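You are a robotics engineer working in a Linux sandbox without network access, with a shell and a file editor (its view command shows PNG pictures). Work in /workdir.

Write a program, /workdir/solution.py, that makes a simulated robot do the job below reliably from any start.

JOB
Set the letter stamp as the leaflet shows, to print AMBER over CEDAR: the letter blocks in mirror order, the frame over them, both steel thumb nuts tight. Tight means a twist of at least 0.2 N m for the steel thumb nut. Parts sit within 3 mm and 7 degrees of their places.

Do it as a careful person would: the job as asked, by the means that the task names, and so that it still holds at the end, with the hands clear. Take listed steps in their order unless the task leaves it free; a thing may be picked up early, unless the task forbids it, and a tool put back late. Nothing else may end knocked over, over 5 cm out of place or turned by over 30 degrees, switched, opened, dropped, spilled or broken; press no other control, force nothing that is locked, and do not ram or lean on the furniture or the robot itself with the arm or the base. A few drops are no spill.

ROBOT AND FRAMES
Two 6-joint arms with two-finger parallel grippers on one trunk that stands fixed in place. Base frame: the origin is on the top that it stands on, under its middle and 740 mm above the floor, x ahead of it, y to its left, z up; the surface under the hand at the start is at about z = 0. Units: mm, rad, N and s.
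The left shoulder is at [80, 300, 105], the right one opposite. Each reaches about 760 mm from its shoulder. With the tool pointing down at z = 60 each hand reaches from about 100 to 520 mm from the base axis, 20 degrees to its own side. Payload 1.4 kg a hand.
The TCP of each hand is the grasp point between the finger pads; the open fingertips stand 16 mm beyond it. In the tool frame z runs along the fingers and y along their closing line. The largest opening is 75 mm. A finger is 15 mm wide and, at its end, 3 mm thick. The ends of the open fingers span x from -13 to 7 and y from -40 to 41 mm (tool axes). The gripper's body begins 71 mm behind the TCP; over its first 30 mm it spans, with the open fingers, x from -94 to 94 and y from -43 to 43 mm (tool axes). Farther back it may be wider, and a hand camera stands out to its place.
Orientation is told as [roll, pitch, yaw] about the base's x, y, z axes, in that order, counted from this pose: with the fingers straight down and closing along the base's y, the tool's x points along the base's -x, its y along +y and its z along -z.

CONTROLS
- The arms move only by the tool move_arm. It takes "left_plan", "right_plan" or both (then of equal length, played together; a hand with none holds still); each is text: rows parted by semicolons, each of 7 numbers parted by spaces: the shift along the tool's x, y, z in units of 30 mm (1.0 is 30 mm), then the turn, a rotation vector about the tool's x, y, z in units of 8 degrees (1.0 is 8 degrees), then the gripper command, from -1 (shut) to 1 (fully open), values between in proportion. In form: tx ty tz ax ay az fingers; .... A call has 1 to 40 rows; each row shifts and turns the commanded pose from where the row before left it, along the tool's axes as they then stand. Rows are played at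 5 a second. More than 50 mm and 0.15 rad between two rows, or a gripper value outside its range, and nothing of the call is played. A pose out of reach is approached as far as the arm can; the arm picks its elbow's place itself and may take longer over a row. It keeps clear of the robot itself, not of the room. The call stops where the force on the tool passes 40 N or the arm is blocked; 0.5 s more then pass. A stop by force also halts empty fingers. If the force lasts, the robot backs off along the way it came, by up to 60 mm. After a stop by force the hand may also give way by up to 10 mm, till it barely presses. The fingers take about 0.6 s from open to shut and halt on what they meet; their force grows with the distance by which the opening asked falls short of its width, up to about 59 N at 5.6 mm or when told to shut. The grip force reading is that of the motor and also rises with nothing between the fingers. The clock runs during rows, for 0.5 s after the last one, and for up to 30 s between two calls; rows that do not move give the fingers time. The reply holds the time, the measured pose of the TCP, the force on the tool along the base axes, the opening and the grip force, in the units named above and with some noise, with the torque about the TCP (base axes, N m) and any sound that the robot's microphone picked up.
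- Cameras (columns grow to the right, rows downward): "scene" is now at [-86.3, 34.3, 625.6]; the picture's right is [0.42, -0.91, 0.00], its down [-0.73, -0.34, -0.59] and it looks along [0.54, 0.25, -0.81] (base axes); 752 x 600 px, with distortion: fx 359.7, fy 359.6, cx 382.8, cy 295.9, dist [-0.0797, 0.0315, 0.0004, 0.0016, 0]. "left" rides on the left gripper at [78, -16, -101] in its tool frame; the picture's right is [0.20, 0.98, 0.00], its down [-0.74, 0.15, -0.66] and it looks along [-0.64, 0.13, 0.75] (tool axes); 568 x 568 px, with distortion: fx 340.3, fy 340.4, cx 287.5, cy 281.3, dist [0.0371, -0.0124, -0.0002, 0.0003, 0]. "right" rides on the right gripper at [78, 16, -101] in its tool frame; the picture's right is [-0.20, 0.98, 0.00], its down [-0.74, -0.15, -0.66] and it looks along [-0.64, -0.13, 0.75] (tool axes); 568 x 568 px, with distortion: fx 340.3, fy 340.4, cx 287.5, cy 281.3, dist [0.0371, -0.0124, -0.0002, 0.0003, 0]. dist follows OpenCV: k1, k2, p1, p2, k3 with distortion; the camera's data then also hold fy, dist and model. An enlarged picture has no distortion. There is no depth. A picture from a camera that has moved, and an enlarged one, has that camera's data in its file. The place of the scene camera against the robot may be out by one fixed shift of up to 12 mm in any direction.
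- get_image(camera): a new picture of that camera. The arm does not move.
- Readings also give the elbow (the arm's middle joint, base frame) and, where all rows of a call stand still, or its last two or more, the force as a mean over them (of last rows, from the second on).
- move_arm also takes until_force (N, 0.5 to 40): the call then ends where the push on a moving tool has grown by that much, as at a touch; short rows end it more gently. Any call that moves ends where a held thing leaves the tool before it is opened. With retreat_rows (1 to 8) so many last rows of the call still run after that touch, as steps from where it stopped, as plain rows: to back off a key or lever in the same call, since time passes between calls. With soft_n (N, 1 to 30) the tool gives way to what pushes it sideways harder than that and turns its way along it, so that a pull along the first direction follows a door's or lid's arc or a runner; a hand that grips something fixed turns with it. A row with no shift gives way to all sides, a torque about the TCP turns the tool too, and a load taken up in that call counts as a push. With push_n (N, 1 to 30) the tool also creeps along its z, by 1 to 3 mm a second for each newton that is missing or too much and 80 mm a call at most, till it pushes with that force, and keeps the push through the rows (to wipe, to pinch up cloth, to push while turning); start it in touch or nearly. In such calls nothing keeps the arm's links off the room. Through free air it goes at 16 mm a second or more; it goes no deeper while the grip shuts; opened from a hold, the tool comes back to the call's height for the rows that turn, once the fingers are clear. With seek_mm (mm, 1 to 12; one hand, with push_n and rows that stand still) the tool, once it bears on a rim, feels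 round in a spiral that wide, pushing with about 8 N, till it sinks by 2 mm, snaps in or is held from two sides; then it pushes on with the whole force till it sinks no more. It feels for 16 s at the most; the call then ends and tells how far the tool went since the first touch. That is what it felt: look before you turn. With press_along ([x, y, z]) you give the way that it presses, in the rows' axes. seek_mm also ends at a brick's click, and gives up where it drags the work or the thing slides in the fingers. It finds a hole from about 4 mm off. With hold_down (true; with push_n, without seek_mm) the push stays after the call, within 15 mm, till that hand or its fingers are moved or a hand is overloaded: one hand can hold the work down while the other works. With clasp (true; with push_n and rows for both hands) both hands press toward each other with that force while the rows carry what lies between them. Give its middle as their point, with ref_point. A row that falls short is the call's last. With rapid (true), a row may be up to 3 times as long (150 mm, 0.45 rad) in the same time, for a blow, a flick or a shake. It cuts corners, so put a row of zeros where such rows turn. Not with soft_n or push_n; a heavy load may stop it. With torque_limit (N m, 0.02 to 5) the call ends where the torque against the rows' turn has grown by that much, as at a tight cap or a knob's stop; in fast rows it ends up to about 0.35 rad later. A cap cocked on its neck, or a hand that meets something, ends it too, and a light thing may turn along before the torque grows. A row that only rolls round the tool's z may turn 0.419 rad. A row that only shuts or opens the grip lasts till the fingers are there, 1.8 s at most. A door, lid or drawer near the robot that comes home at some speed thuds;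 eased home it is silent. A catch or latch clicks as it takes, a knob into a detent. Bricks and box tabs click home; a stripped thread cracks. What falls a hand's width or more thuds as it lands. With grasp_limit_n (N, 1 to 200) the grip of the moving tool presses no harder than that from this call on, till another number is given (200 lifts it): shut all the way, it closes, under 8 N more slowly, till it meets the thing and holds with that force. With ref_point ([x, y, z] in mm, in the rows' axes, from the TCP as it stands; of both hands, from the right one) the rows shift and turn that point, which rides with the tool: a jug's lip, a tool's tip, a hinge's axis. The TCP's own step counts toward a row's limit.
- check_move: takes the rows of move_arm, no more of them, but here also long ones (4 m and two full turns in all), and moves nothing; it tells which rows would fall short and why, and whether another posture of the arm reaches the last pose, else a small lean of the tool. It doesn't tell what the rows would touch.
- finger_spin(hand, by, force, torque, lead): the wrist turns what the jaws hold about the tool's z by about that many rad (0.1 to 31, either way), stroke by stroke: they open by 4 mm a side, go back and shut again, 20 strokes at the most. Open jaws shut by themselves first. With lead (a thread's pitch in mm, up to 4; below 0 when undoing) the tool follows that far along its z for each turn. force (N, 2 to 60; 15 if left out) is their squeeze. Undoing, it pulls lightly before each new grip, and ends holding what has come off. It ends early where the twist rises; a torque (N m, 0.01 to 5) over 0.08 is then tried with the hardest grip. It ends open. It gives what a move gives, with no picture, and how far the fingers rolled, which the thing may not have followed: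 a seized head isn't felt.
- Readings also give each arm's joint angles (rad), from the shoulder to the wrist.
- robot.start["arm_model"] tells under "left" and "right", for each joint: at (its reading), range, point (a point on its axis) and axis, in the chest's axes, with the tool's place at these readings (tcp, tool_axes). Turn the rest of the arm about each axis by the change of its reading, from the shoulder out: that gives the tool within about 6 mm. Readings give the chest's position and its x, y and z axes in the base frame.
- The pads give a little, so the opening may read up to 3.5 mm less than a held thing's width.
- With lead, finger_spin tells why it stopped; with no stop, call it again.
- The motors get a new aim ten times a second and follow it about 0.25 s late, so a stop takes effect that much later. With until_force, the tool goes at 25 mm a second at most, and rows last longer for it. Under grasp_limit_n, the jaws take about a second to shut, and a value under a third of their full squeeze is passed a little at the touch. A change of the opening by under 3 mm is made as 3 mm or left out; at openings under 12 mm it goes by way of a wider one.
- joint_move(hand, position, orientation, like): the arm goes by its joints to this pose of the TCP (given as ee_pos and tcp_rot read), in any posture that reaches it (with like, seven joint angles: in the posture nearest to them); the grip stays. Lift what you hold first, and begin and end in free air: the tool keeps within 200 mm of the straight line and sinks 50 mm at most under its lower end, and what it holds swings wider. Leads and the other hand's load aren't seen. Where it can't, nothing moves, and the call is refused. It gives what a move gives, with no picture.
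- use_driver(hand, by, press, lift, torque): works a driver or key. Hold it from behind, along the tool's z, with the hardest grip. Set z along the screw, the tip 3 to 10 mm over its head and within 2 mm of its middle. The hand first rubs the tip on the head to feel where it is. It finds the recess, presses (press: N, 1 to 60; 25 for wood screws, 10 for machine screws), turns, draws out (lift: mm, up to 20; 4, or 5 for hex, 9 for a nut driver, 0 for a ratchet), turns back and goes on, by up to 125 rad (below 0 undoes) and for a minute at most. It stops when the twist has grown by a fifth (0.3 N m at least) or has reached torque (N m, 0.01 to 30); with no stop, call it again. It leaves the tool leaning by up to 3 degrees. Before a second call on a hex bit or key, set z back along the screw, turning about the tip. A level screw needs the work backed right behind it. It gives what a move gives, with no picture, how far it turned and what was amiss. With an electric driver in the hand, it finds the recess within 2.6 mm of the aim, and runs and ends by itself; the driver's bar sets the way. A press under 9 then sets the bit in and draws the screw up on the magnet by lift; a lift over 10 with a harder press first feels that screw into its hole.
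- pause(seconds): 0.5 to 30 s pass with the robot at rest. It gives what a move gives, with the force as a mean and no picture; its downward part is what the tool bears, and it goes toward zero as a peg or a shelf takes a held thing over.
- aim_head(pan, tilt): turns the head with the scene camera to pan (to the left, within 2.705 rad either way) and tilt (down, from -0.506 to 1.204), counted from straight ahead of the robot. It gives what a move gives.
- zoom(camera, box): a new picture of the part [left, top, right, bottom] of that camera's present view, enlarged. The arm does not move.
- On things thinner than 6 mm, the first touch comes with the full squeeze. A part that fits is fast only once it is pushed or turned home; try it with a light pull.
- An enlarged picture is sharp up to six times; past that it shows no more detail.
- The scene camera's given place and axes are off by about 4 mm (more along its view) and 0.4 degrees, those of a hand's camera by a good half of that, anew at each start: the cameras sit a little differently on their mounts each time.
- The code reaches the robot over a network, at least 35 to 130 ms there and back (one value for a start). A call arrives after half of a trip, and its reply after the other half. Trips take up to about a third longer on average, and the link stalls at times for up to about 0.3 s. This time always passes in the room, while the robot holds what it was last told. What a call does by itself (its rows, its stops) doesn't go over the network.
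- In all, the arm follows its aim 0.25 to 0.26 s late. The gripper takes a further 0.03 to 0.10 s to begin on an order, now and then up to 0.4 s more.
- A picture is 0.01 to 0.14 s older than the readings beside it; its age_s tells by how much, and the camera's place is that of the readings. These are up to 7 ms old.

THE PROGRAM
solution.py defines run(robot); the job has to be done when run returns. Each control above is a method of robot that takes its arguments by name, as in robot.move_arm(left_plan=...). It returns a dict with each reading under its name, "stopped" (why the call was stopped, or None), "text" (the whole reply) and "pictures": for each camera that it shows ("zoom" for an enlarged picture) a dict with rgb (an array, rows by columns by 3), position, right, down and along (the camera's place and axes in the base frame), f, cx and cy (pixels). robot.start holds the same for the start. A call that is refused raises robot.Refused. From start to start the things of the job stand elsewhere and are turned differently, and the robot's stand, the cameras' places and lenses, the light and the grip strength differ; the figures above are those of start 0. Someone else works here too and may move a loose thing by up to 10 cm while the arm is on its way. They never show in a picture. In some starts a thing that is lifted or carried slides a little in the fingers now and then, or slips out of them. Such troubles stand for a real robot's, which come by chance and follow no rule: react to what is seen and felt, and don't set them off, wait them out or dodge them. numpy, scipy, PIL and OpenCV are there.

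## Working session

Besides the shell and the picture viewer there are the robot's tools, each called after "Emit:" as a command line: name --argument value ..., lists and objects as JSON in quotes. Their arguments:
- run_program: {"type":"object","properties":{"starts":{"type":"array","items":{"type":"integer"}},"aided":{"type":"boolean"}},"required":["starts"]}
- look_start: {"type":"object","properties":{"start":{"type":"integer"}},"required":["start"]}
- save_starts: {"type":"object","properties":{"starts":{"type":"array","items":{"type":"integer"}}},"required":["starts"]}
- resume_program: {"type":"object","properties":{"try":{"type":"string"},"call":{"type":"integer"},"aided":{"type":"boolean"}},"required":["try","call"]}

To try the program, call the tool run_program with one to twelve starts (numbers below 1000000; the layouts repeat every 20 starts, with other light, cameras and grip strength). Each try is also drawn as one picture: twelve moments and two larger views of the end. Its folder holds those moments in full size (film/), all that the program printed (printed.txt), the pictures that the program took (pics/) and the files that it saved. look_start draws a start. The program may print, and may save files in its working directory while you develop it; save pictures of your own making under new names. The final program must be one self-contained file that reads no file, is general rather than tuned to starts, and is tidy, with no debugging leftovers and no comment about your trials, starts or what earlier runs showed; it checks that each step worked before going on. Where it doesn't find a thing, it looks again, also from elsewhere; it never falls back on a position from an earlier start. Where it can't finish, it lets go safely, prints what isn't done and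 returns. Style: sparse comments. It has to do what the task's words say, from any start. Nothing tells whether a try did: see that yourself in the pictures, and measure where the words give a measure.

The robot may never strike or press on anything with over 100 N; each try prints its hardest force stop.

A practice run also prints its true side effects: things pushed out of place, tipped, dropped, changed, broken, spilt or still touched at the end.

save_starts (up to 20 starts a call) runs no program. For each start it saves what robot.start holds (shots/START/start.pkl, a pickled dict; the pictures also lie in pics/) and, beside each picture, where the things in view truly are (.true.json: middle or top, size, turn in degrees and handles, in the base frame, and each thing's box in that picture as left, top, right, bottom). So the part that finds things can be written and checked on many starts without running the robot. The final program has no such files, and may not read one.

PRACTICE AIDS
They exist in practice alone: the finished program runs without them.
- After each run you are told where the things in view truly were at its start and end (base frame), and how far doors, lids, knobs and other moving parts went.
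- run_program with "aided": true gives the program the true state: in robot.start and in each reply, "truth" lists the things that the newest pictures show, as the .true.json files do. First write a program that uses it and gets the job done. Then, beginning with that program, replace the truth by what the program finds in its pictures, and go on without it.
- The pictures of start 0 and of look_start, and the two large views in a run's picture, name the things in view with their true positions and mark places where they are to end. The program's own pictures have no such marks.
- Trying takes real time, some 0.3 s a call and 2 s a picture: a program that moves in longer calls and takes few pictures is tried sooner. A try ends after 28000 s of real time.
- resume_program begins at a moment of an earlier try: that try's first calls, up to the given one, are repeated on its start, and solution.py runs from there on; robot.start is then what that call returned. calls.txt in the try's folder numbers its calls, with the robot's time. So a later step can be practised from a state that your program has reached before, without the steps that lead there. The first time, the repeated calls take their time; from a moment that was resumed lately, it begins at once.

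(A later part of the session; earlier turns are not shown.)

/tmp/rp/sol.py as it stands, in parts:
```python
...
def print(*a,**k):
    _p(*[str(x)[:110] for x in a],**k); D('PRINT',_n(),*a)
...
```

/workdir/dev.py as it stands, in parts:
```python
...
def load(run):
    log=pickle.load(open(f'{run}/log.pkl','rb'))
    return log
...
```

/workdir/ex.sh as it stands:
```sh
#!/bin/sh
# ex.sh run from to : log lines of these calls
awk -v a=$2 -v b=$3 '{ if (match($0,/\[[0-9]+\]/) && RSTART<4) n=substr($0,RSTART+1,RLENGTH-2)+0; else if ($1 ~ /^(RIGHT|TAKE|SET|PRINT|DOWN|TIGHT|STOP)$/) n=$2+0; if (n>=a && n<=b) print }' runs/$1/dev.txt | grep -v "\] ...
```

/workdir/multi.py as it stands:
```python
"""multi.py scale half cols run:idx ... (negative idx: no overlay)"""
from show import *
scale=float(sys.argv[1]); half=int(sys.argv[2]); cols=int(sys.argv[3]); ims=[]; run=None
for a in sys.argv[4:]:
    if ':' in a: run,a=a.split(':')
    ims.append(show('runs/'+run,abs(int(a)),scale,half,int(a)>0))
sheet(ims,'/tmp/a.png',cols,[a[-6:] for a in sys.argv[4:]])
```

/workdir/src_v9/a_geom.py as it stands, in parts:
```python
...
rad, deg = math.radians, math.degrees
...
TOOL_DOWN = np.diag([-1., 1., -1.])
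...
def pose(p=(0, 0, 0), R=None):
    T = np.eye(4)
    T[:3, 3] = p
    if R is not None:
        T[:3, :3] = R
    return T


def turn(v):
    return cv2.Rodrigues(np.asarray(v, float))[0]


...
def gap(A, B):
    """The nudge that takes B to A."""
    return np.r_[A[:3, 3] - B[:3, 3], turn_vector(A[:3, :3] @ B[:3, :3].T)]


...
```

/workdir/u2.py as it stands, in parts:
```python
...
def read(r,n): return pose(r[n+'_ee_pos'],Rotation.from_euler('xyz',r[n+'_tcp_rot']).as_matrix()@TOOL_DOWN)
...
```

View /tmp/a.png

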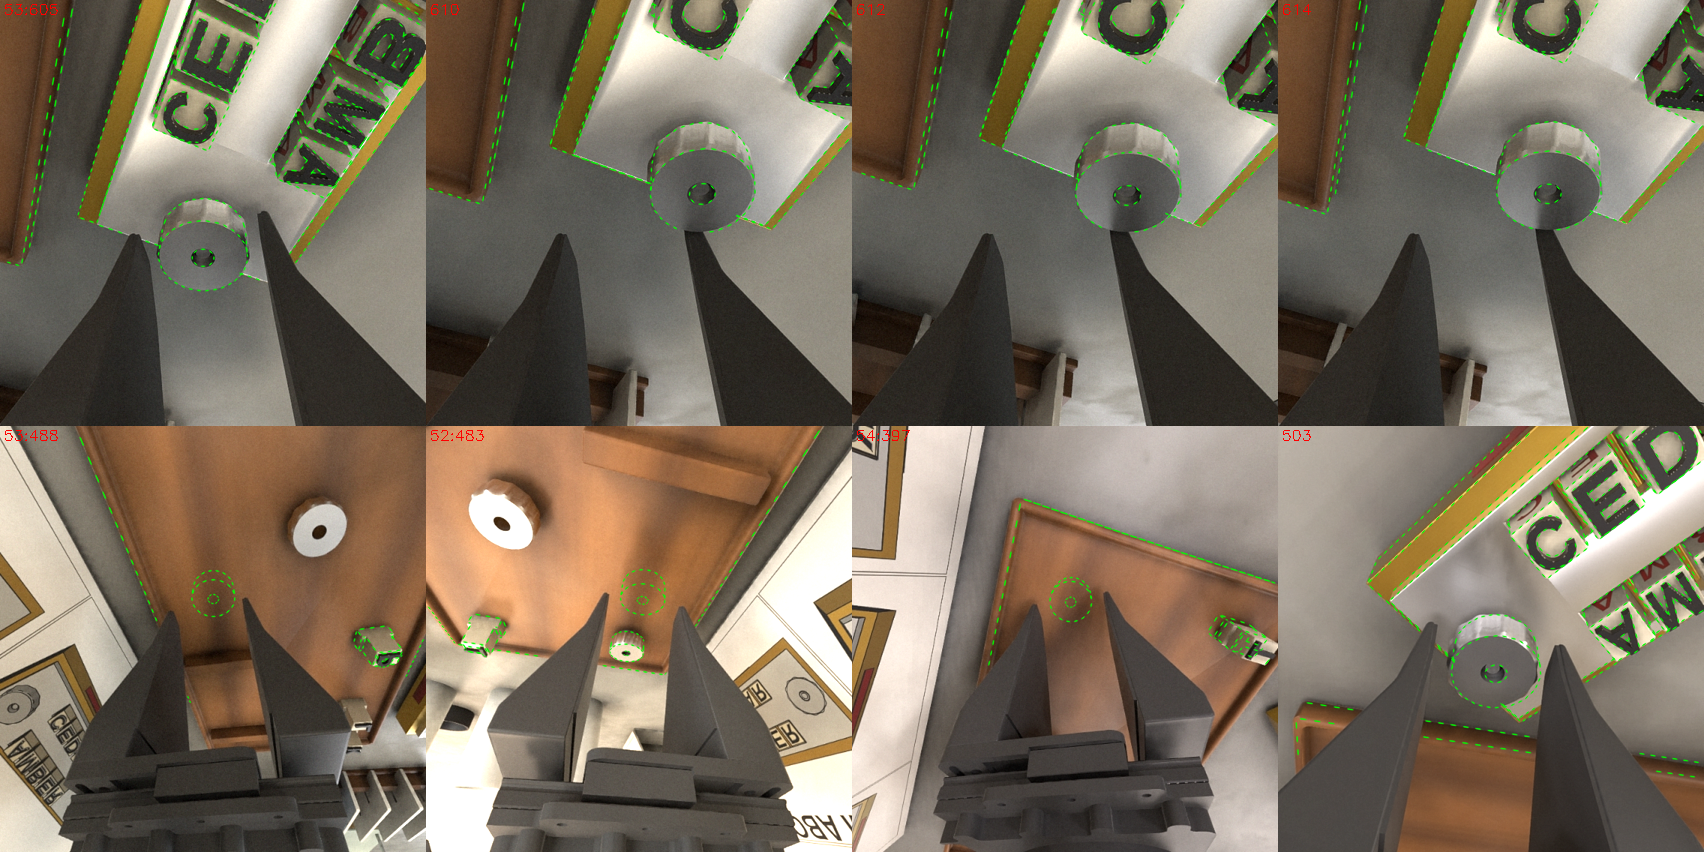

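```bash
cd /workdir && cat > /tmp/q10.py <<'EOF'
import pickle,numpy as np,sys
exec(open('show.py').read().split("if __name__")[0])
np.set_printoptions(precision=1,suppress=True,linewidth=170)
log=pickle.load(open('/workdir/runs/%s/log.pkl'%sys.argv[1],'rb')); s=sys.argv[4]
def Mof(r): return pose(r[s+'_ee_pos'],Rotation.from_euler('xyz',r[s+'_tcp_rot']).as_matrix()@TOOL_DOWN)
aim=Mof(log[0][2])
for i in range(1,int(sys.argv[3])):
    n,k,r=log[i]
    if n!='move_arm' or s+'_plan' not in k: continue
    rows=np.array([[float(x) for x in row.split()] for row in k[s+'_plan'].split(';')])
    for row in rows: aim=aim@pose(row[:3]*30,turn(row[3:6]*rad(8)))
    if i>=int(sys.argv[2]): print(i,len(rows),'aim',aim[:3,3],'M-aim',gap(Mof(r),aim)*(1,1,1,57.3,57.3,57.3),np.degrees(r[s+'_joint angles'])[[0,1,3,4,5,6]],(r['stopped'] or '')[:30],'OOR'*('out of reach' in r['text']))
    if r['stopped'] or 'out of reach' in r['text']: aim=Mof(r)
print(log[607][2]['text'][:400]); print(log[609][2]['text'][:300])
EOF
./py /tmp/q10.py 047_start53 592 617 right
```

```text
592 3 aim [255.7  98.7  62.8] M-aim [-8.   2.2 -0.2  0.3 -0.7  1.7] [ 69.5  39.3  65.6  68.4  90.2 -53.1]  
594 7 aim [255.7  98.7  62.8] M-aim [-8.2  1.5 -1.   0.3 -0.4  1.6] [ 69.4  39.2  65.9  68.2  90.  -53. ]  
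595 23 aim [262.1  97.8  64.2] M-aim [-8.5  2.  -2.6  0.1 -0.2  1.9] [58.5 31.4 79.3 62.9 90.  99.4]  
596 2 aim [262.1  97.8  64.2] M-aim [-8.   1.7 -2.6  0.2 -0.1  1.6] [58.5 31.4 79.3 62.9 90.  99.6]  
597 28 aim [255.6  98.2  61.1] M-aim [-8.2  2.6 -0.4  0.3 -0.6  2. ] [ 69.6  39.3  66.   68.   90.3 -53.4]  
599 7 aim [255.6  98.2  61.1] M-aim [-8.1  2.2 -1.7  0.3 -0.6  1.7] [ 69.6  39.3  66.5  67.6  90.4 -53.1]  
600 23 aim [262.5  97.9  63.7] M-aim [-8.9  2.  -3.7  0.  -0.4  1.8] [58.7 31.5 79.5 62.5 90.4 99.8]  
601 2 aim [262.5  97.9  63.7] M-aim [-8.7  1.8 -3.1 -0.2 -0.5  1.8] [58.7 31.5 79.3 62.9 90.5 99.7]  
602 28 aim [255.7  98.2  60.6] M-aim [-9.4  2.6 -0.1  0.4 -0.8  2.1] [ 69.8  39.   66.7  67.5  90.4 -53.3]  
604 2 aim [257.4  97.9  61.5] M-aim [-8.9  2.3  0.2  0.5 -0.6  1.9] [ 69.4  38.9  66.4  67.7  90.1 -53.3]  
606 7 aim [257.4  97.9  61.5] M-aim [-9.6  2.  -1.2  0.3 -0.7  1.8] [ 69.5  38.9  66.8  67.4  90.2 -53.2]  
607 23 aim [263.8  97.5  63. ] M-aim [-12.2   2.9  -5.4  -2.3  -3.9  43.4] [59.6 39.2 67.  67.5 90.  58.8] stopped in row 17 (right hand) 
608 2 aim [251.6 100.4  57.6] M-aim [ 0.9  0.9  1.6  0.1 -0.1 -0.1] [59.5 39.2 66.6 67.7 90.  58.8]  
609 22 aim [257.1  97.7  60.2] M-aim [-1.3 27.4  1.5  6.5  0.7  1.9] [ 68.4  40.3  64.   63.8  86.6 -53.8]  
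611 13 aim [250.4  75.2  61. ] M-aim [ 4.7 48.6  3.7 11.2 -0.7  2.2] [ 68.2  34.9  72.8  56.   86.  -54.1]  
613 12 aim [243.8  55.2  60.5] M-aim [ 7.4 51.5  4.9 12.1 -1.3  2.3] [ 67.9  29.8  80.7  52.3  85.9 -54.6]  
615 19 aim [235.9  20.3  58.1] M-aim [ 8.9 61.3  8.6 14.3 -1.6  2.5] [ 67.   22.   92.2  46.6  84.8 -55.6]  
616 7 aim [235.9  20.3  58.1] M-aim [-1.  49.1  4.8 11.8  0.8  2.3] [ 67.1  21.7  92.6  49.7  83.7 -55.2]  
clock: 1333.4
left_ee_pos: [252.5, 351.9, 165.2]
left_tcp_rot: [0.004, -0.1, 0.263]
left_wrist_force: [-0.4, 0.5, 0.1]
left_torque: [0.0, -0.03, 0.0]
left_width: 21.0
left_gripper_force: 0.0
left_joint angles: [-0.26, -0.187, 0.0, 1.822, 1.407, 1.576, 0.002]
left_elbow: [32.0, 291.9, 364.0]
right_ee_pos: [251.6, 100.4, 57.6]
right_tcp_rot: [0.094, -0.057, 0.012]
right_wrist_force: [-2.9, -4.1, 0.3
clock: 1339.6
left_ee_pos: [252.5, 351.9, 165.2]
left_tcp_rot: [0.004, -0.1, 0.263]
left_wrist_force: [-0.5, 0.2, 0.4]
left_torque: [-0.01, 0.02, 0.0]
left_width: 21.0
left_gripper_force: 0.1
left_joint angles: [-0.26, -0.187, 0.0, 1.822, 1.407, 1.576, 0.002]
left_elbow: [32.0, 291.9, 364.0]
right_e
```

```bash
cd /workdir && ./ex.sh 047_start52 176 300 130 | grep -v "sight" | head -70; grep "\] seat" runs/047_start52/dev.txt | sed -n '/\[37[0-9]\]/p' | tail -5 | cut -c1-110;  ./ex.sh 047_start52 378 392 150 | grep "tumbled\|RIGHT"
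```

```text
 [176] in_hand E [0.35 0.01 -0.45 -0.17 0.72 0.01] 0.87 56
 [178] in_hand E [0.32 0.03 -0.57 -0.16 0.49 0.02] 0.83 55
 [180] in_hand E [-0.82 0.16 -0.97 -0.21 -2.84 0.02] 0.86 53
 [182] in_hand E [-0.85 0.16 -1.01 -0.24 -2.78 0.03] 0.9 46
 [184] in_hand E [-0.81 0.2 -0.99 -0.29 -2.69 0.04] 0.91 51
 [184] settled [0.82 -0.54 1.13 -0.21 -0.35 -0.18]
 try 185 [-2.1, 2.8, 17.4]
 [186] in_hand E [-0.88 0.21 -1.16 -0.31 -2.9 0.05] 0.94 44
 [188] in_hand E [-0.85 0.28 -1.11 -0.39 -2.86 0.09] 0.9 53
 [190] in_hand E [-0.86 0.3 -1.22 -0.46 -3. 0.1 ] 0.92 51
 [190] settled [0.39 0.19 0.65 0.13 -0.02 0.03]
 try 191 [-1.0, 3.1, 16.6]
 [192] in_hand E [-0.81 0.24 -1.25 -0.54 -2.88 0.11] 0.89 45
 [194] in_hand E [-0.79 0.28 -1.2 -0.61 -2.77 0.13] 0.81 53
 [196] in_hand E [-0.85 0.32 -1.17 -0.68 -2.83 0.16] 0.88 52
 [198] in_hand E [-0.88 0.38 -1.12 -0.78 -2.85 0.2 ] 0.87 53
 [198] settled [-0.61 0.12 1.63 0.31 0.06 0.05]
 try 199 [-1.5, 1.8, 14.0]
 [200] in_hand E [-0.89 0.37 -1.17 -0.82 -2.88 0.2 ] 0.84 47
 [202] in_hand E [-0.91 0.43 -1.12 -0.89 -2.89 0.23] 0.9 53
 [204] in_hand E [-0.95 0.47 -1.11 -0.98 -2.93 0.26] 0.86 54
 [204] settled [-0.16 -0.55 -0.6 -0.01 -0.21 -0.24]
 try 205 [-1.0, 2.2, 17.8]
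 [206] in_hand E [-0.9 0.39 -1.14 -1.06 -2.79 0.26] 0.87 48
 [208] in_hand E [-1.63 0.54 -2.8 -1.01 -6.41 0.23] 0.86 50
 [210] in_hand E [-1.56 0.58 -2.77 -1.01 -6.3 0.24] 0.77 62
 [210] settled [0.07 -0.12 -0.95 0.01 0.35 0.09]
DOWN 210 E slid 4.4
 [213] in_hand E [-1.57 0.63 -2.79 -1.02 -6.37 0.25] 0.74 63
TAKE 218 E right lean 0
 [220] find E [0.09 -2.75 -0. 0. 0. 1.41] 0.8
 [222] find E [-0.13 -0.01 0. 0. 0. -1.17] 0.8
 [222] settled [0.25 0.6 -1.28 -0.04 -0.31 -1.06]
 [224] grip 14.3 True
 [226] in_hand E standing [0.47 -0.18 -0.01 -0.04 0.01 0.31] 0.76 68
 [230] in_hand E [-0.18 -0.01 -0.22 -0.08 -0.47 0.02] 0.71 67
 [232] in_hand E [-0.25 0.03 -0.35 -0.14 -0.83 0.05] 0.82 56
 [234] in_hand E [-0.25 0.06 -0.45 -0.18 -1.02 0.06] 0.85 56
 [234] settled [-0.11 -0.39 0.52 -0.19 -0.3 -0.11]
 try 235 [-1.2, 2.4, 17.0]
 [236] in_hand E [-0.19 0.09 -0.52 -0.22 -1.01 0.08] 0.82 51
 [238] in_hand E [-0.16 0.1 -0.62 -0.24 -1.08 0.08] 0.84 54
 [240] in_hand E [-0.1 0.14 -0.71 -0.28 -1.1 0.08] 0.82 56
 [242] in_hand E [0.06 0.17 -0.79 -0.31 -0.95 0.09] 0.84 56
 [244] in_hand E [0.15 0.21 -0.88 -0.37 -0.85 0.11] 0.82 57
 [244] settled [-0.42 0.15 -0.45 0.33 0.22 0.07]
 try 245 [-1.1, 4.2, 18.7]
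 [246] in_hand E [0.35 0.13 -0.93 -0.47 -0.38 0.12] 0.8 56
 [248] in_hand E [0.32 0.13 -1.08 -0.52 -0.44 0.12] 0.77 55
 [248] settled [0.13 -0.4 0.99 0.49 0.08 0.11]
 try 249 [0.2, 2.7, 15.1]
 [250] in_hand E [0.31 0.16 -1.18 -0.56 -0.57 0.12] 0.79 54
 [252] in_hand E [0.3 0.22 -1.25 -0.64 -0.7 0.14] 0.8 58
 [254] in_hand E [0.32 0.28 -1.33 -0.7 -0.78 0.17] 0.8 57
 [256] in_hand E [0.38 0.33 -1.4 -0.76 -0.76 0.18] 0.8 57
 [256] settled [0.12 0.46 -0.52 0.14 -0.1 -0.01]
 try 257 [-1.9, 2.8, 16.2]
 [258] in_hand E [0.43 0.34 -1.47 -0.79 -0.66 0.2 ] 0.89 49
 [260] in_hand E [0.46 0.41 -1.52 -0.87 -0.67 0.22] 0.84 57
 [262] in_hand E [0.55 0.45 -1.57 -0.94 -0.59 0.24] 0.88 56
 [264] in_hand E [0.62 0.48 -1.62 -0.99 -0.48 0.25] 0.85 57
 [266] in_hand E [0.61 0.47 -1.67 -1.02 -0.54 0.25] 0.88 55
 [266] settled [0.35 0.7 0.57 0.08 -0.05 -0.05]
 try 267 [-1.2, 3.2, 17.6]
 [268] in_hand E [-0.97 0.56 -2.62 -1.07 -4.97 0.22] 0.91 51
 [270] in_hand E [-1.02 0.61 -2.71 -1.14 -5.13 0.23] 0.84 53
 [272] in_hand E [-0.98 0.65 -2.68 -1.21 -5.08 0.24] 0.81 52
 [272] settled [-0.01 0.47 -0.56 -0.14 0.43 0.04]
DOWN 272 E slid 3.8
 [275] in_hand E [2.12 0.63 -2.5 -1.21 1.52 0.33] 0.84 71
  [378] seat 5 R True [0.17 0.04 0.59 0.08 0.02 0.23] 0.99 111 0.91
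  [378] seat 6 A True [ 0.03 -0.16  0.23  0.16 -0.06  0.09] 0.98 77 0.92
  [378] seat 7 D True [ 0.09  0.13  0.31 -0.08  0.04  0.02] 0.99 85 0.9
  [378] seat 8 E True [-0.01  0.03 -0.01  0.02 -0.05 -0.17] 0.99 90 0.89
  [378] seat 10 frame False [-0.02  1.53  5.45  0.54  0.04  0.19] 0.66 392 
RIGHT 380 fallen letter right cost 3.6 w 15 phi 0 pick [-0. -0. -1.] put [0. 0. -1.] at [400. -30. 18.85] tilt 0
 [384] tumbled fallen letter 1.34 [400.48, -74.95, 19.43]), 0)
RIGHT 384 fallen letter right cost 0.8 w 15 phi 5 pick [0.08 -0. -1. ] put [0. 0. -1.] at [400. -30. 19.36] tilt 5
```

```bash
cd /workdir && ./ex.sh 047_start52 150 176 130 | grep "TAKE\|SET\|seat\|grip"; grep "\] seat 9" runs/047_start52/dev.txt | cut -c1-110; grep survey runs/047_start52/dev.txt | sed -n 1,2p | cut -c1-520; ./py multi.py 0.75 0 4 047_start52:13 158 164 186 250 378 380 384 2>&1 | tail -1
```

```text
SET 155 C
TAKE 158 E right lean 0
 [164] grip 14.1 True
  [155] seat 9 C True [ 0.   -0.09  0.69  0.06  0.06  0.16] 0.89 104 0.91
  [437] seat 9 C True [0.11 0.1  0.41 0.11 0.23 0.58] 0.94 84 0.92
  [446] seat 9 C True [ 0.09  0.08  0.36 -0.04 -0.   -0.14] 1.0 76 0.87
  survey frame(484.5,130.3,18.2,-91) A(426.3,156.0,6.2,-91) A(427.3,198.6,6.2,-91) L(381.7,156.6,6.2,-91) P(379.9,71.8,6.2,-91) B(425.3,113.6,6.2,-91) C(424.4,71.1,6.2,-91) M(380.8,114.2,6.2,-91) K(382.8,199.2,6.2,-91) D(423.2,28.8,6.2,-91) E(422.3,-13.2,6.2,-91) E(421.3,-55.4,6.2,-91) R(378.8,29.5,6.2,-91) T(377.0,-54.9,6.2,-91) R(377.9,-12.6,6.2,-91) nut(480.7,-46.4,6.2,0) nut(482.1,12.1,6.2,-0) holder(241.9,-36.9,0.0,-59) tray(437.5,73.4,0.0,-91)
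  survey R(216.8,-8.2,12.0,-57) E(225.3,-21.4,12.0,-57) B(233.7,-34.5,12.0,-57) M(242.2,-47.6,12.0,-57) A(250.7,-60.8,12.0,-57) R(188.2,-26.7,12.0,-57) A(196.6,-39.8,12.0,-57) D(205.1,-52.9,12.0,-57) E(213.6,-66.1,12.0,-57) frame(454.5,128.7,18.2,-90) P(353.0,67.8,6.2,-90) L(352.4,152.0,6.2,-90) K(352.2,194.2,6.2,-90) fallen letter(398.0,-74.1,19.2,-89) T(353.4,-58.3,6.2,-89) nut(455.4,10.6,6.2,-0) nut(455.7,-47.6,6.2,0) holder(219.4,-43.7,0.0,-57) tray(407.8,68.4,0.0,-90)
IndexError: list index out of range
```

```bash
cd /workdir && ./ex.sh 047_start52 272 330 130 | grep "TAKE\|SET\|seat\|grip\|try\|DOWN"; ./py multi.py 0.75 0 4 047_start52:155 166 186 250 275 384 2>&1 | tail -1
```

```text
DOWN 272 E slid 3.8
TAKE 280 E right lean 0
 [288] grip 14.1 True
 try 299 [-0.1, 0.5, 0.6]
SET 305 E
TAKE 308 D left lean 7
 [314] grip 14.1 True
 try 327 [-0.3, 0.0, 0.9]
```

View /tmp/a.png

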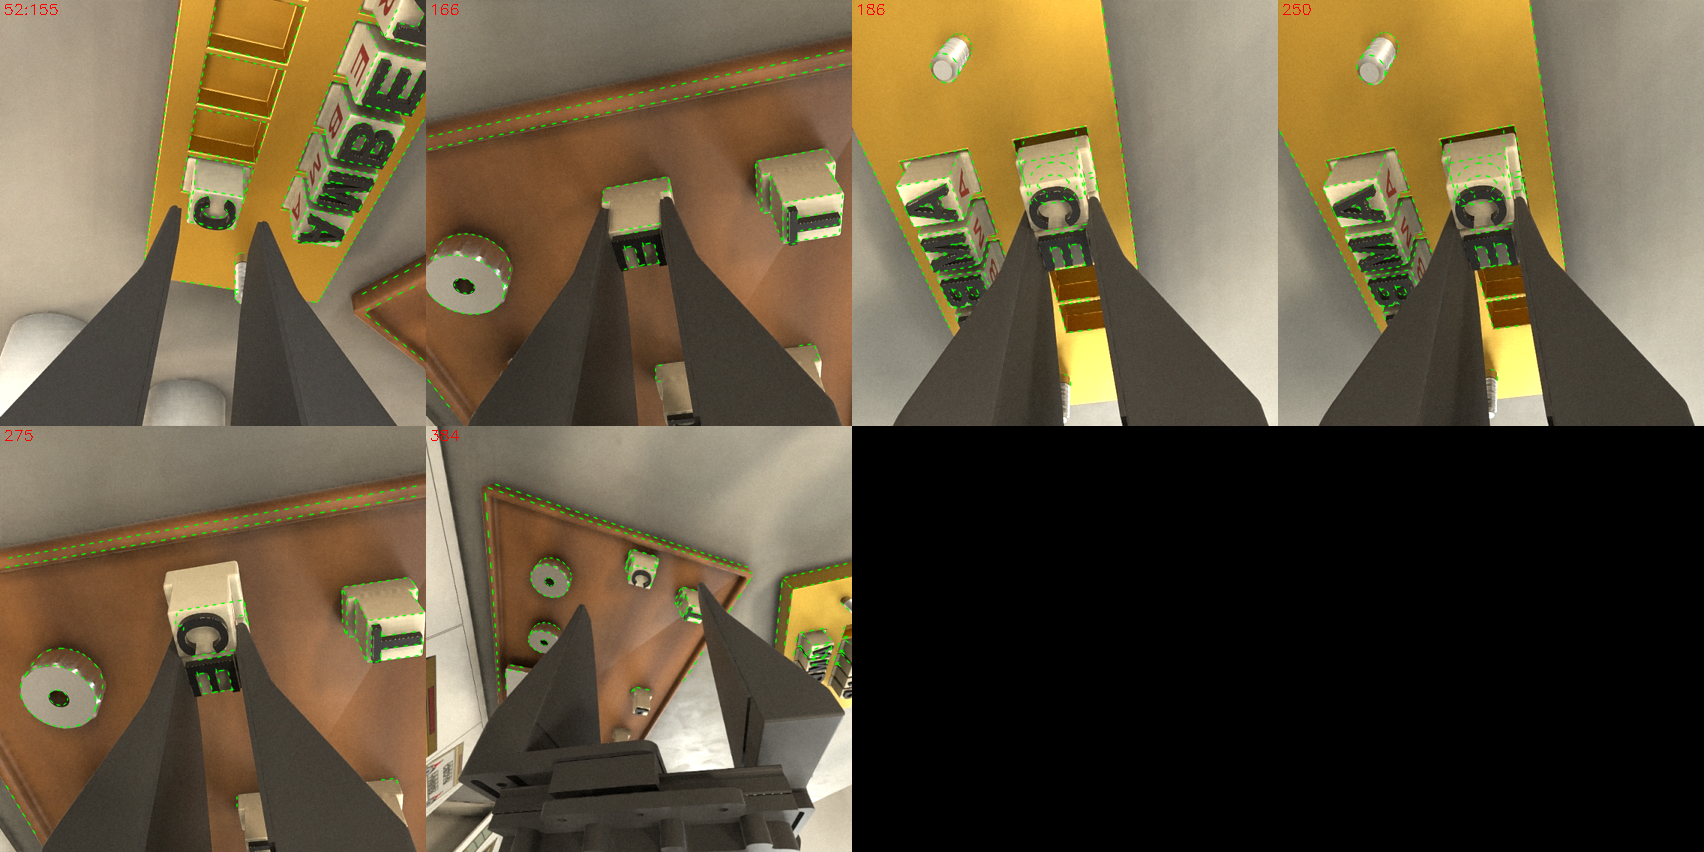

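```bash
cd /workdir && wc -l src/*.py && cat src/g_job.py
```

```text
   142 src/a_geom.py
   353 src/b_vision.py
   259 src/c_parts.py
   269 src/d_hand.py
   592 src/e_world.py
   181 src/f_plan.py
   455 src/g_job.py
  2251 total


# ---------------------------------------------------------------- the job

class Job:
    def __init__(self, robot):
        self.robot, self.world = robot, World(robot)
        self.planner = Planner(self.world)
        self.troubles = (Trouble, robot.Refused, ArithmeticError, LookupError, ValueError, cv2.error)
        self.holder, self.tray = self.world.holder, self.world.tray
        self.hand, self.goal, self.tight = None, None, set()

    # getting about and looking

    def park(self, hand):
        outward = math.copysign(1, hand.chain.point[0, 1])
        hand.check(hand.run(hand.way(hand.reachable(hand.unpolar(outward * rad(15), 200, 165, 0, -.1, 0)), 165)))

    def use(self, hand):
        if self.hand not in (None, hand):
            self.park(self.hand)
        fresh, self.hand = self.hand is not hand, hand
        return fresh

    def look(self, mark, lens='wide', without=None):
        """Takes a picture and places it by a landmark; away from the landmarks it does without."""
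        world, view = self.world, self.hand.picture(lens)
        if not world.sight(self.hand, view, mark, without):
            if mark.outside(self.hand.T[:3, 3]) < 12:
                raise Trouble('the %s is not where it was' % mark.name)
            world.sight(self.hand, view, self.tray if mark is self.holder else self.holder)
        return view

    def look_around(self, mark, enough):
        """Looks at a landmark from several sides with the hands' cameras, till enough() is known."""
        world, options = self.world, []
        for hand, side, along in itertools.product(world.hands, (-1, 1), (0, -.6, .6)):
            T = mark.T @ hand_down(along * mark.half[0], side * (mark.half[1] + 9), 95, side * (along - math.pi / 2))
            options.append((self.planner.strain(hand, T, 0) + abs(along), len(options), hand, T))
        for cost, _, hand, T in sorted(options)[:6]:
            if enough() or cost == math.inf:
                break
            self.use(hand)
            hand.check(hand.run(hand.way(hand.command(T), 150), rest=2))
            view = self.look(mark)
            if not world.oriented:
                world.orient(view)
            if world.missing():
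                middle = view.on_level((view.w / 2, view.h / 3), 20)[0]
                world.gather(view, middle, 80)
                world.gather_fallen([(view, middle)])

    # carrying

    def call(self, hand, T, mark):
        """Puts a hand to work near T. One that is new here first looks from higher up, and then this gives True."""
        fresh = self.use(hand) or not hand.knows(T)
        if fresh:
            high = hand.reachable(shifted(hand.command(T), (100 - T[2, 3]) * UP))
            hand.check(hand.run(hand.way(high, 165) + hand.wind_up(high, high, 0), rest=2))
            self.look(mark)
        return fresh

    def arrive(self, hand, T, mark, opening):
        self.goal = T
        self.call(hand, T, mark)
        hand.opening = opening
        hand.come_to(hand.command(T), 7, CLEAR + 22)

    def settle(self, goal, rise, tolerance):
        """Corrects the hand's pose till it is at goal(), which takes a fresh look each time."""
        hand = self.hand
        for attempt in range(7):
            miss = gap(goal(), hand.T)
            error = max(norm(miss[:2]), deg(abs(miss[5])), deg(norm(miss[3:5])) - 1.5 + tolerance)
            if error < tolerance + (0, 0, .15, .3, .6, .9, 2.5)[attempt]:
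                return miss
            if norm(miss[3:]) > .6:
                break
            hand.come_to(nudged(hand.aim, miss * (.65 if attempt and norm(miss[:2]) < 1.5 else 1)), rise)
        raise Trouble('the %s hand does not get to its place' % hand.side)

    def take(self, hand, part, grip):
        mark, closing = part.base, (part.T @ grip.T)[:3, 1]
        back, rise = (UP - closing * closing[2]) / math.sqrt(1 - closing[2] ** 2), 19.
        self.arrive(hand, shifted(part.T @ grip.T, rise * back), mark, grip.opening)

        def goal():
            self.world.find(part, self.look(mark, without=part))
            return shifted(part.T @ grip.T, rise * back)

        self.world.awkward.append(part.T[:3, 3])
        miss = self.settle(goal, 6, 1.5)
        height = hand.T[2, 3] + miss[2] - rise * back[2]
        hand.slide(back * (miss[2] / back[2] - rise), rest=1)
        if hand.T[2, 3] > height + 8:
            raise Trouble('something is in the way to the %s' % part.label)
        if not hand.grip(grip.width) and hand.width > grip.width and part.name in LETTERS:
            hand.set_opening(grip.opening, 4)
            hand.slide(2.5 * UP, rest=1)
            hand.grip(grip.width)
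        if not (hand.holds(grip.width) or part.name == 'fallen letter' and 11 < hand.width < 22):
            raise Trouble('the %s was not gripped' % part.label)
        view = self.look(mark, without=part)
        part.home = mark, part.local
        part.put(part.T, hand)
        part.square()
        part.gripped = part.local
        self.world.in_hand(part, view if part.name == 'frame' else hand.picture('close'), standing=True)
        part.gripped = part.local
        self.world.awkward = [p for p in self.world.awkward if norm((p - part.T[:3, 3])[:2]) > 15]

    def lift_over(self, part, T):
        """Carries the held part to the pose T, clear of what stands on the way."""
        hand, self.goal = self.hand, T @ inv(part.local)
        extra = 0 if hand.knows(self.goal) else 12
        hand.slide(10 * UP, 4)
        hand.come_to(hand.reachable(hand.command(shifted(self.goal, extra * UP))), 6,
                     CLEAR + 4 + extra + norm(part.local[:3, 3]))

    def set_down(self, part, mark, stop):
        """Stands the held part at a stop, which is given in the axes of a landmark."""
        hand = self.hand

        def goal(height):
            return shifted(mark.T @ stop, height * UP) @ inv(part.local)

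        if part.name in FALLEN:
            return self.lay_down(part, goal(9))
        hand.come_to(hand.command(goal(10)), 3, 0 if norm(gap(goal(0), hand.T)[:2]) < 15 else CLEAR + 30)
        view = self.look(mark)
        self.world.in_hand(part, view if part.name == 'frame' else hand.picture('close'))
        hand.come_to(nudged(hand.aim, gap(goal(3), hand.T)), 2)
        self.look(mark)
        hand.slide((0, 0, gap(goal(-.5), hand.T)[2]), 2, rest=1)
        part.put(flat(*part.T[:2, 3], stop[2, 3], yaw_of(part.T)), mark)
        hand.set_opening(min(75, hand.width + 10), 4)
        hand.slide(22 * UP)

    def lay_down(self, part, above):
        """Lowers the held part from a pose till the wrist feels it touch, and lets it drop onto a face."""
        hand, forces, self.goal = self.hand, [], above
        hand.slide(10 * UP, 4)
        hand.come_to(hand.command(above), 6, TALL + 20)
        while len(forces) < 3 or (forces[-1] < np.median(forces[:3]) + 4.5 and len(forces) < 13):
            hand.slide(-1.5 * UP, rest=2)
            forces.append(hand.reply[hand.side + '_wrist_force'][2])
        hand.slide(1.5 * UP)
        self.world.parts.remove(part)
        hand.set_opening(hand.width + 14, 4)
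        hand.slide(40 * UP, 5)

    def stand_up(self, part):
        """Looks at a fallen part from a second side, then puts it in a free place, upright or nearer to that."""
        middle, options = part.T[:3, 3], []
        for hand, yaw, lean in itertools.product(self.world.hands, range(0, 360, 15), (0, -14, 14)):
            T = pose(middle) @ Grip(0, 45, yaw, lean).T
            parallax = norm(np.cross(*((e - middle) / norm(e - middle) for e in (part.eye, apply(T, (78, 0, -101))))))
            options.append((self.planner.strain(hand, T, 10) + 10 * max(0., .65 - parallax) + abs(lean) / 14, hand, T))
        cost, hand, T = min(options, key=lambda option: option[0])
        if cost < math.inf:
            self.arrive(hand, T, part.base, 60)
            view = self.look(part.base, without=part)
            found = self.world.tumbled(part.name, view, part.T[:3, 3], 18, part)
            if not found:
                self.world.awkward.append(middle)
                raise Trouble('the %s is not where it was' % part.label)
            part.put(found[0][1])
        leg = self.planner.righting(part, self.hand)
        if not leg.hand:
            raise Trouble('no hand gets at the %s' % part.label)
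        mark = self.world.nearest(leg.goal[:3, 3])
        stop = inv(mark.T) @ leg.goal
        self.take(leg.hand, part, leg.grip)
        self.set_down(part, mark, stop)

    def fetch(self, name, target, places, grips, any_grips):
        """Takes a part in a grip that suits one of some places on a landmark; gives that part and place."""
        for _ in range(9):
            goals = [target.T @ place for place in places]
            legs = [(self.planner.route(p, goals, grips, any_grips, self.hand), p) for p in self.world.loose(name)]
            leg, part = min(legs, key=lambda c: c[0].cost, default=(Leg(), None))
            if not leg.hand:
                break
            mark, goal = part.base, inv(target.T if leg.last else part.base.T) @ leg.goal
            if self.call(leg.hand, part.T @ leg.grip.T, mark):
                continue
            self.take(leg.hand, part, leg.grip)
            if leg.last:
                return part, goal
            self.set_down(part, mark, goal)
        raise Trouble('no %s can be brought to the %s' % (label(name), target.name))

    # assembling

    def insert(self, part, entry, sink, tolerance, play):
        """Lowers the held part from the pose entry, where it first meets the holder, till it is seen to be in.
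        Gives False if it doesn't go in or has slid by more than play in the fingers."""
        hand, (lens, clear) = self.hand, ('wide', 5) if part.name == 'frame' else ('close', 3)
        rise, aside = 20 if part.name in LETTERS else 12, np.zeros(3)

        def goal(height):
            view = hand.picture(lens)
            if not self.world.sight(hand, view, self.holder):
                raise Trouble('the holder is not where it was')
            self.world.in_hand(part, view)
            return shifted(self.holder.T @ entry, aside + height * UP) @ inv(part.local)

        self.lift_over(part, shifted(self.holder.T @ entry, 23 * UP))
        self.look(self.holder)
        hand.come_to(nudged(hand.aim, gap(goal(clear + 1), hand.T)), rise, 0)
        for offset in (0, 0, .9, -.9, 1.7, -1.7):
            aside = offset * hand.T[:3, 0] * (1, 1, 0)
            miss = self.settle(lambda: goal(clear), rise, tolerance)
            if miss[2] < -6:
                raise Trouble('something is in the way of the %s' % part.label)
            if part.slid() > play:
                break
            hover = hand.aim
            hand.slide((0, 0, miss[2] - clear - sink), 1.5, rest=1)
            after = gap(goal(0), hand.T)
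            if 1.5 < after[2] < sink - 1.5:
                hand.slide(-2.5 * UP, 1.5, rest=1)
                after = gap(goal(0), hand.T)
            if after[2] > sink - 1.8:
                return True
            hand.come_to(nudged(hover, after * (1, 1, 0, 0, 0, 0) + miss * (0, 0, 1, 1, 1, 1)), rise, 0)
        return False

    def mount(self, name, entries, grips, any_grips, sink, tolerance, play):
        """Brings a part to one of the entries of its seat and sets it in by about sink mm."""
        for _ in range(3):
            part, entry = self.fetch(name, self.holder, entries, grips, any_grips)
            if self.insert(part, entry, sink, tolerance, play):
                return part
            self.set_down(part, *part.home)
        raise Trouble('the %s does not go into its place' % label(name))

    def leave(self, part, seat, opening):
        """Lets go of a part over its seat and checks that it sits there."""
        self.hand.set_opening(opening, 4)
        part.base, part.local, part.seat = self.holder, SEATS[seat][1], seat
        self.hand.slide(24 * UP, 5, rest=2)
        self.world.check_seat(seat, self.look(self.holder, 'wide' if part.name == 'frame' else 'close', part))
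        if not self.world.seated(seat):
            raise Trouble('the %s does not sit in its place' % part.label)

    def set_row(self, row):
        """Fills five pockets from one end, so that the fingers have a neighbour on one side only."""
        def cost(side):
            name, pocket = SEATS[row[2]]
            goals, grips = [self.holder.T @ pocket], letter_grips((0, 180), (side,))
            return min([self.planner.route(part, goals, grips, letter_grips(), self.hand).cost
                        for part in self.world.loose(name)], default=0)

        seated = self.world.seated
        side = -1 if seated(row[0]) else 1 if seated(row[-1]) else min((-1, 1), key=cost)
        for seat in row[::-side]:
            if not seated(seat):
                name, pocket = SEATS[seat]
                grips = letter_grips((0, 180), [s for s in (-1, 1) if seat + s in row and seated(seat + s)])
                part = self.mount(name, [shifted(pocket, POCKET_DEPTH * UP)], grips, letter_grips(), 6, .6, 3.5)
                self.leave(part, seat, 21)

    def set_frame(self, seat):
        """A frame that has fallen where the fingers have no room beside it goes back onto its rails by its bar."""
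        part = self.world.loose('frame')[0]
        at = part.T[:3, 3]
        floor = RIM if self.holder.outside(at) < 5 else TRAY_FLOOR if self.tray.outside(at) < 30 else 0
        grips = frame_grips(at[2] - floor)
        if self.world.upset and self.planner.leg(part, part.T, [part.T], grips, None).cost > 10:
            rails = [flat(*RAILS_AT, RAILS, yaw) for yaw in (0, math.pi)]
            part, stop = self.fetch('frame', self.tray, rails, BAR_GRIPS, ())
            self.set_down(part, self.tray, stop)
            grips = frame_grips(RAILS - TRAY_FLOOR)
        part = self.mount('frame', [flat(0, 0, STUD_TOP, yaw) for yaw in (0, math.pi)], grips, grips, 8, .7, 30)
        tips = apply(self.hand.T, box_corners((-5.7, -30, TIP), (7.3, 30, TIP)))[:, 2].min()
        self.hand.slide((0, 0, RIM + 1.5 - min(tips, part.T[2, 3])), 1.5, rest=1)
        self.leave(part, seat, 70)
        self.press_frame(self.world.seated(seat))

    def press_frame(self, frame):
        """Pushes the frame home, should it hang on the way, with the shut fingers between the rows."""
        leg = self.planner.leg(frame, frame.T, [frame.T], frame_grips(.8), self.hand)
        if leg.hand:
            def goal():
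                self.look(self.holder, without=frame)
                return self.holder.T @ above

            above = flat(0, 0, RIM + FRAME_TOP + 18, 0) @ leg.grip.T
            self.arrive(leg.hand, self.holder.T @ above, self.holder, 0)
            miss = self.settle(goal, 6, 2)
            leg.hand.slide((0, 0, miss[2] - 21), 2, rest=1)
            self.leave(frame, frame.seat, 0)

    def set_nut(self, seat):
        entries = [flat(SEATS[seat][1][0, 3], 0, STUD_TOP, yaw) for yaw in np.radians(np.arange(0, 360, 30))]
        self.leave(self.mount('nut', entries, NUT_GRIPS, NUT_GRIPS, NUT_LEAD, .7, 6), seat, 34)

    def tighten(self, nut):
        """Runs a nut down stroke by stroke, then turns it slowly till the wrist feels it tight."""
        hand, first, last = self.planner.stroke(nut.T, self.hand)
        grip, first = Grip(25.4, NUT_BOSS + 1.5, 0, 0, 0), first - .2

        def at(yaw, rise=0.):
            return shifted(flat(*nut.T[:3, 3], yaw), rise * UP) @ grip.T

        def arc(start, end, step=.14):
            yaws = np.linspace(start, end, math.ceil(abs(end - start) / step) + 2)[1:]
            return [nudged(hand.command(at(yaw)), lag) for yaw in yaws]

        def look(rise=0.):
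            view = self.look(self.holder, 'close', nut)
            fit = best_fit('nut', view, [nut.T], doubt((.1, .1, 1, .005, .005, 1e-4)), self.world.around(nut))
            if fit.support < .5:
                raise Trouble('the nut is not on its stud')
            nut.local = shifted(nut.local, gap(fit.T, nut.T)[2] * UP)
            return at(first, rise)

        def regrip():
            hand.set_opening(34)
            yaw = first + wrap(hand_yaw(hand.T) - first + 2) - 2
            hand.check(hand.run(arc(yaw, first + .2) + arc(first + .2, first), rest=1))
            for _ in range(3):
                miss = gap(look(), hand.T)
                if norm(miss[:2]) < 2.2 and abs(miss[2]) < 2:
                    break
                lag[:3] += miss[:3] * .7
                hand.check(hand.run(hand.line(nudged(hand.command(at(first)), lag), 2), rest=1))
            if not hand.grip(grip.width):
                raise Trouble('the nut was not gripped')

        self.arrive(hand, at(first, 18), self.holder, 34)
        miss = self.settle(lambda: look(18), 6, 1.5)
        hand.slide((0, 0, miss[2] - 18))
        free, turned, lag = [.05], 0., np.clip(gap(hand.aim, hand.command(at(first))), -8, 8) * (1, 1, 1, 1, 1, 0)
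        while turned < 75:
            regrip()
            stopped = hand.run(arc(first, last), rest=1, torque_limit=.25)
            twist = hand.reply[hand.side + '_torque'][2]
            turned += first - last
            if not stopped and twist < np.median(free) + .15:
                free.append(twist)
            elif nut.T[2, 3] < NUT_SEAT + 2.5:
                regrip()
                twists = [0.]
                for M in arc(first, first - .7, .05):
                    hand.check(hand.run([M], rest=2))
                    twists.append(hand.reply[hand.side + '_torque'][2] - np.median(free))
                    if min(twists[-2:]) > .36:
                        break
                if np.minimum(twists[1:], twists[:-1]).max() > .26:
                    hand.set_opening(34, 4)
                    hand.slide(24 * UP, 5)
                    return self.tight.add(nut.seat)
        raise Trouble('the nut does not get tight')

    # the whole

    def back_off(self):
        """Takes the working hand out of the way, with what it still holds."""
        hand, part = self.hand, self.world.held()
        if hand:
            hand.run([], rest=2)
            if part and hand.width < 7:
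                self.world.parts.remove(part)
                self.world.upset = True
            if not self.world.held():
                hand.set_opening(min(75, hand.width + 7), 4)
            hand.slide(max(0., 80 - hand.T[2, 3]) * UP, 5)
            self.park(hand)
            self.hand = hand if self.world.held() else None

    def take_stock(self, attempt):
        """Gets the hands clear and empty, and finds where everything is."""
        world = self.world
        self.back_off()
        for hand in world.hands:
            if not hand.lenses:
                self.park(hand)
                hand.find_fingers()
        world.survey(*((0, 1), (.3, .95), (-.3, .95))[attempt % 3])
        if world.held():
            self.set_down(world.held(), *world.held().home)
        self.look_around(self.holder, lambda: world.oriented)
        for mark in (self.tray, self.holder):
            self.look_around(mark, lambda: world.fallen() or not world.missing())
        if not world.oriented:
            raise Trouble("the holder's red strip is not in sight")
        self.tight = {seat for seat in self.tight if world.seated(seat)}

    def undone(self):
        return ['the %s is not in its place' % label(name) if not self.world.seated(seat) else 'a nut is not tight'
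                for seat, (name, _) in enumerate(SEATS)
                if not self.world.seated(seat) or (name == 'nut' and seat not in self.tight)
                ] + ['the spare letter %s is not in its place' % name for name in self.world.strays()]

    def next_stage(self):
        """Does the letters, or else the frame and the nuts; what is done is checked before more is put over it."""
        seated = self.world.seated
        if self.world.fallen():
            return self.stand_up(min(self.world.fallen(), key=lambda part: self.planner.righting(part, self.hand).cost))
        if not all(seated(seat) for seat in range(10)):
            if seated(10):
                raise Trouble('a letter is not seen under the frame')
            for row in (range(5), range(5, 10)):
                self.set_row(row)
            return
        if not seated(10):
            if not self.world.loose('frame'):
                raise Trouble('the frame is not in sight')
            self.set_frame(10)
        elif seated(10).T[2, 3] > RIM + 2 and not (seated(11) or seated(12)):
            self.press_frame(seated(10))
        for seat in (11, 12):
            if not seated(seat):
                self.set_nut(seat)
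            if seat not in self.tight:
                self.tighten(seated(seat))
        for name in self.world.strays():
            part, stop = self.fetch(name, self.tray, [self.world.spares[name]], letter_grips(), letter_grips())
            self.set_down(part, self.tray, stop)

    def let_go(self):
        """Lowers what is still held till it touches, and opens the hand."""
        hand, part = self.hand, self.world.held()
        if part:
            mark, stop = part.home
            T = mark.T @ stop @ inv(part.local)
            hand.come_to(hand.command(shifted(T, 25 * UP)), 3, CLEAR + 30)
            hand.run(hand.line(hand.command(T), 2), until_force=8)
            self.world.parts.remove(part)
        self.back_off()

    def run(self):
        stuck, left = 0, math.inf
        while stuck <= (12 if self.world.upset else 6):
            try:
                self.take_stock(stuck)
                if not self.undone():
                    return print('Done: the stamp is set and both nuts are tight.')
                self.next_stage()
            except self.troubles as trouble:
                print('Looking again:', trouble)
                self.planner.setbacks += [self.goal] if self.hand and self.goal is not None else []
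            stuck, left = (0 if len(self.undone()) < left else stuck + 1), min(left, len(self.undone()))
        try:
            self.let_go()
        except self.troubles as trouble:
            print('While letting go:', trouble)
        print('Not done:', '; '.join(self.undone()) or 'the last check')


def run(robot):
    Job(robot).run()
```

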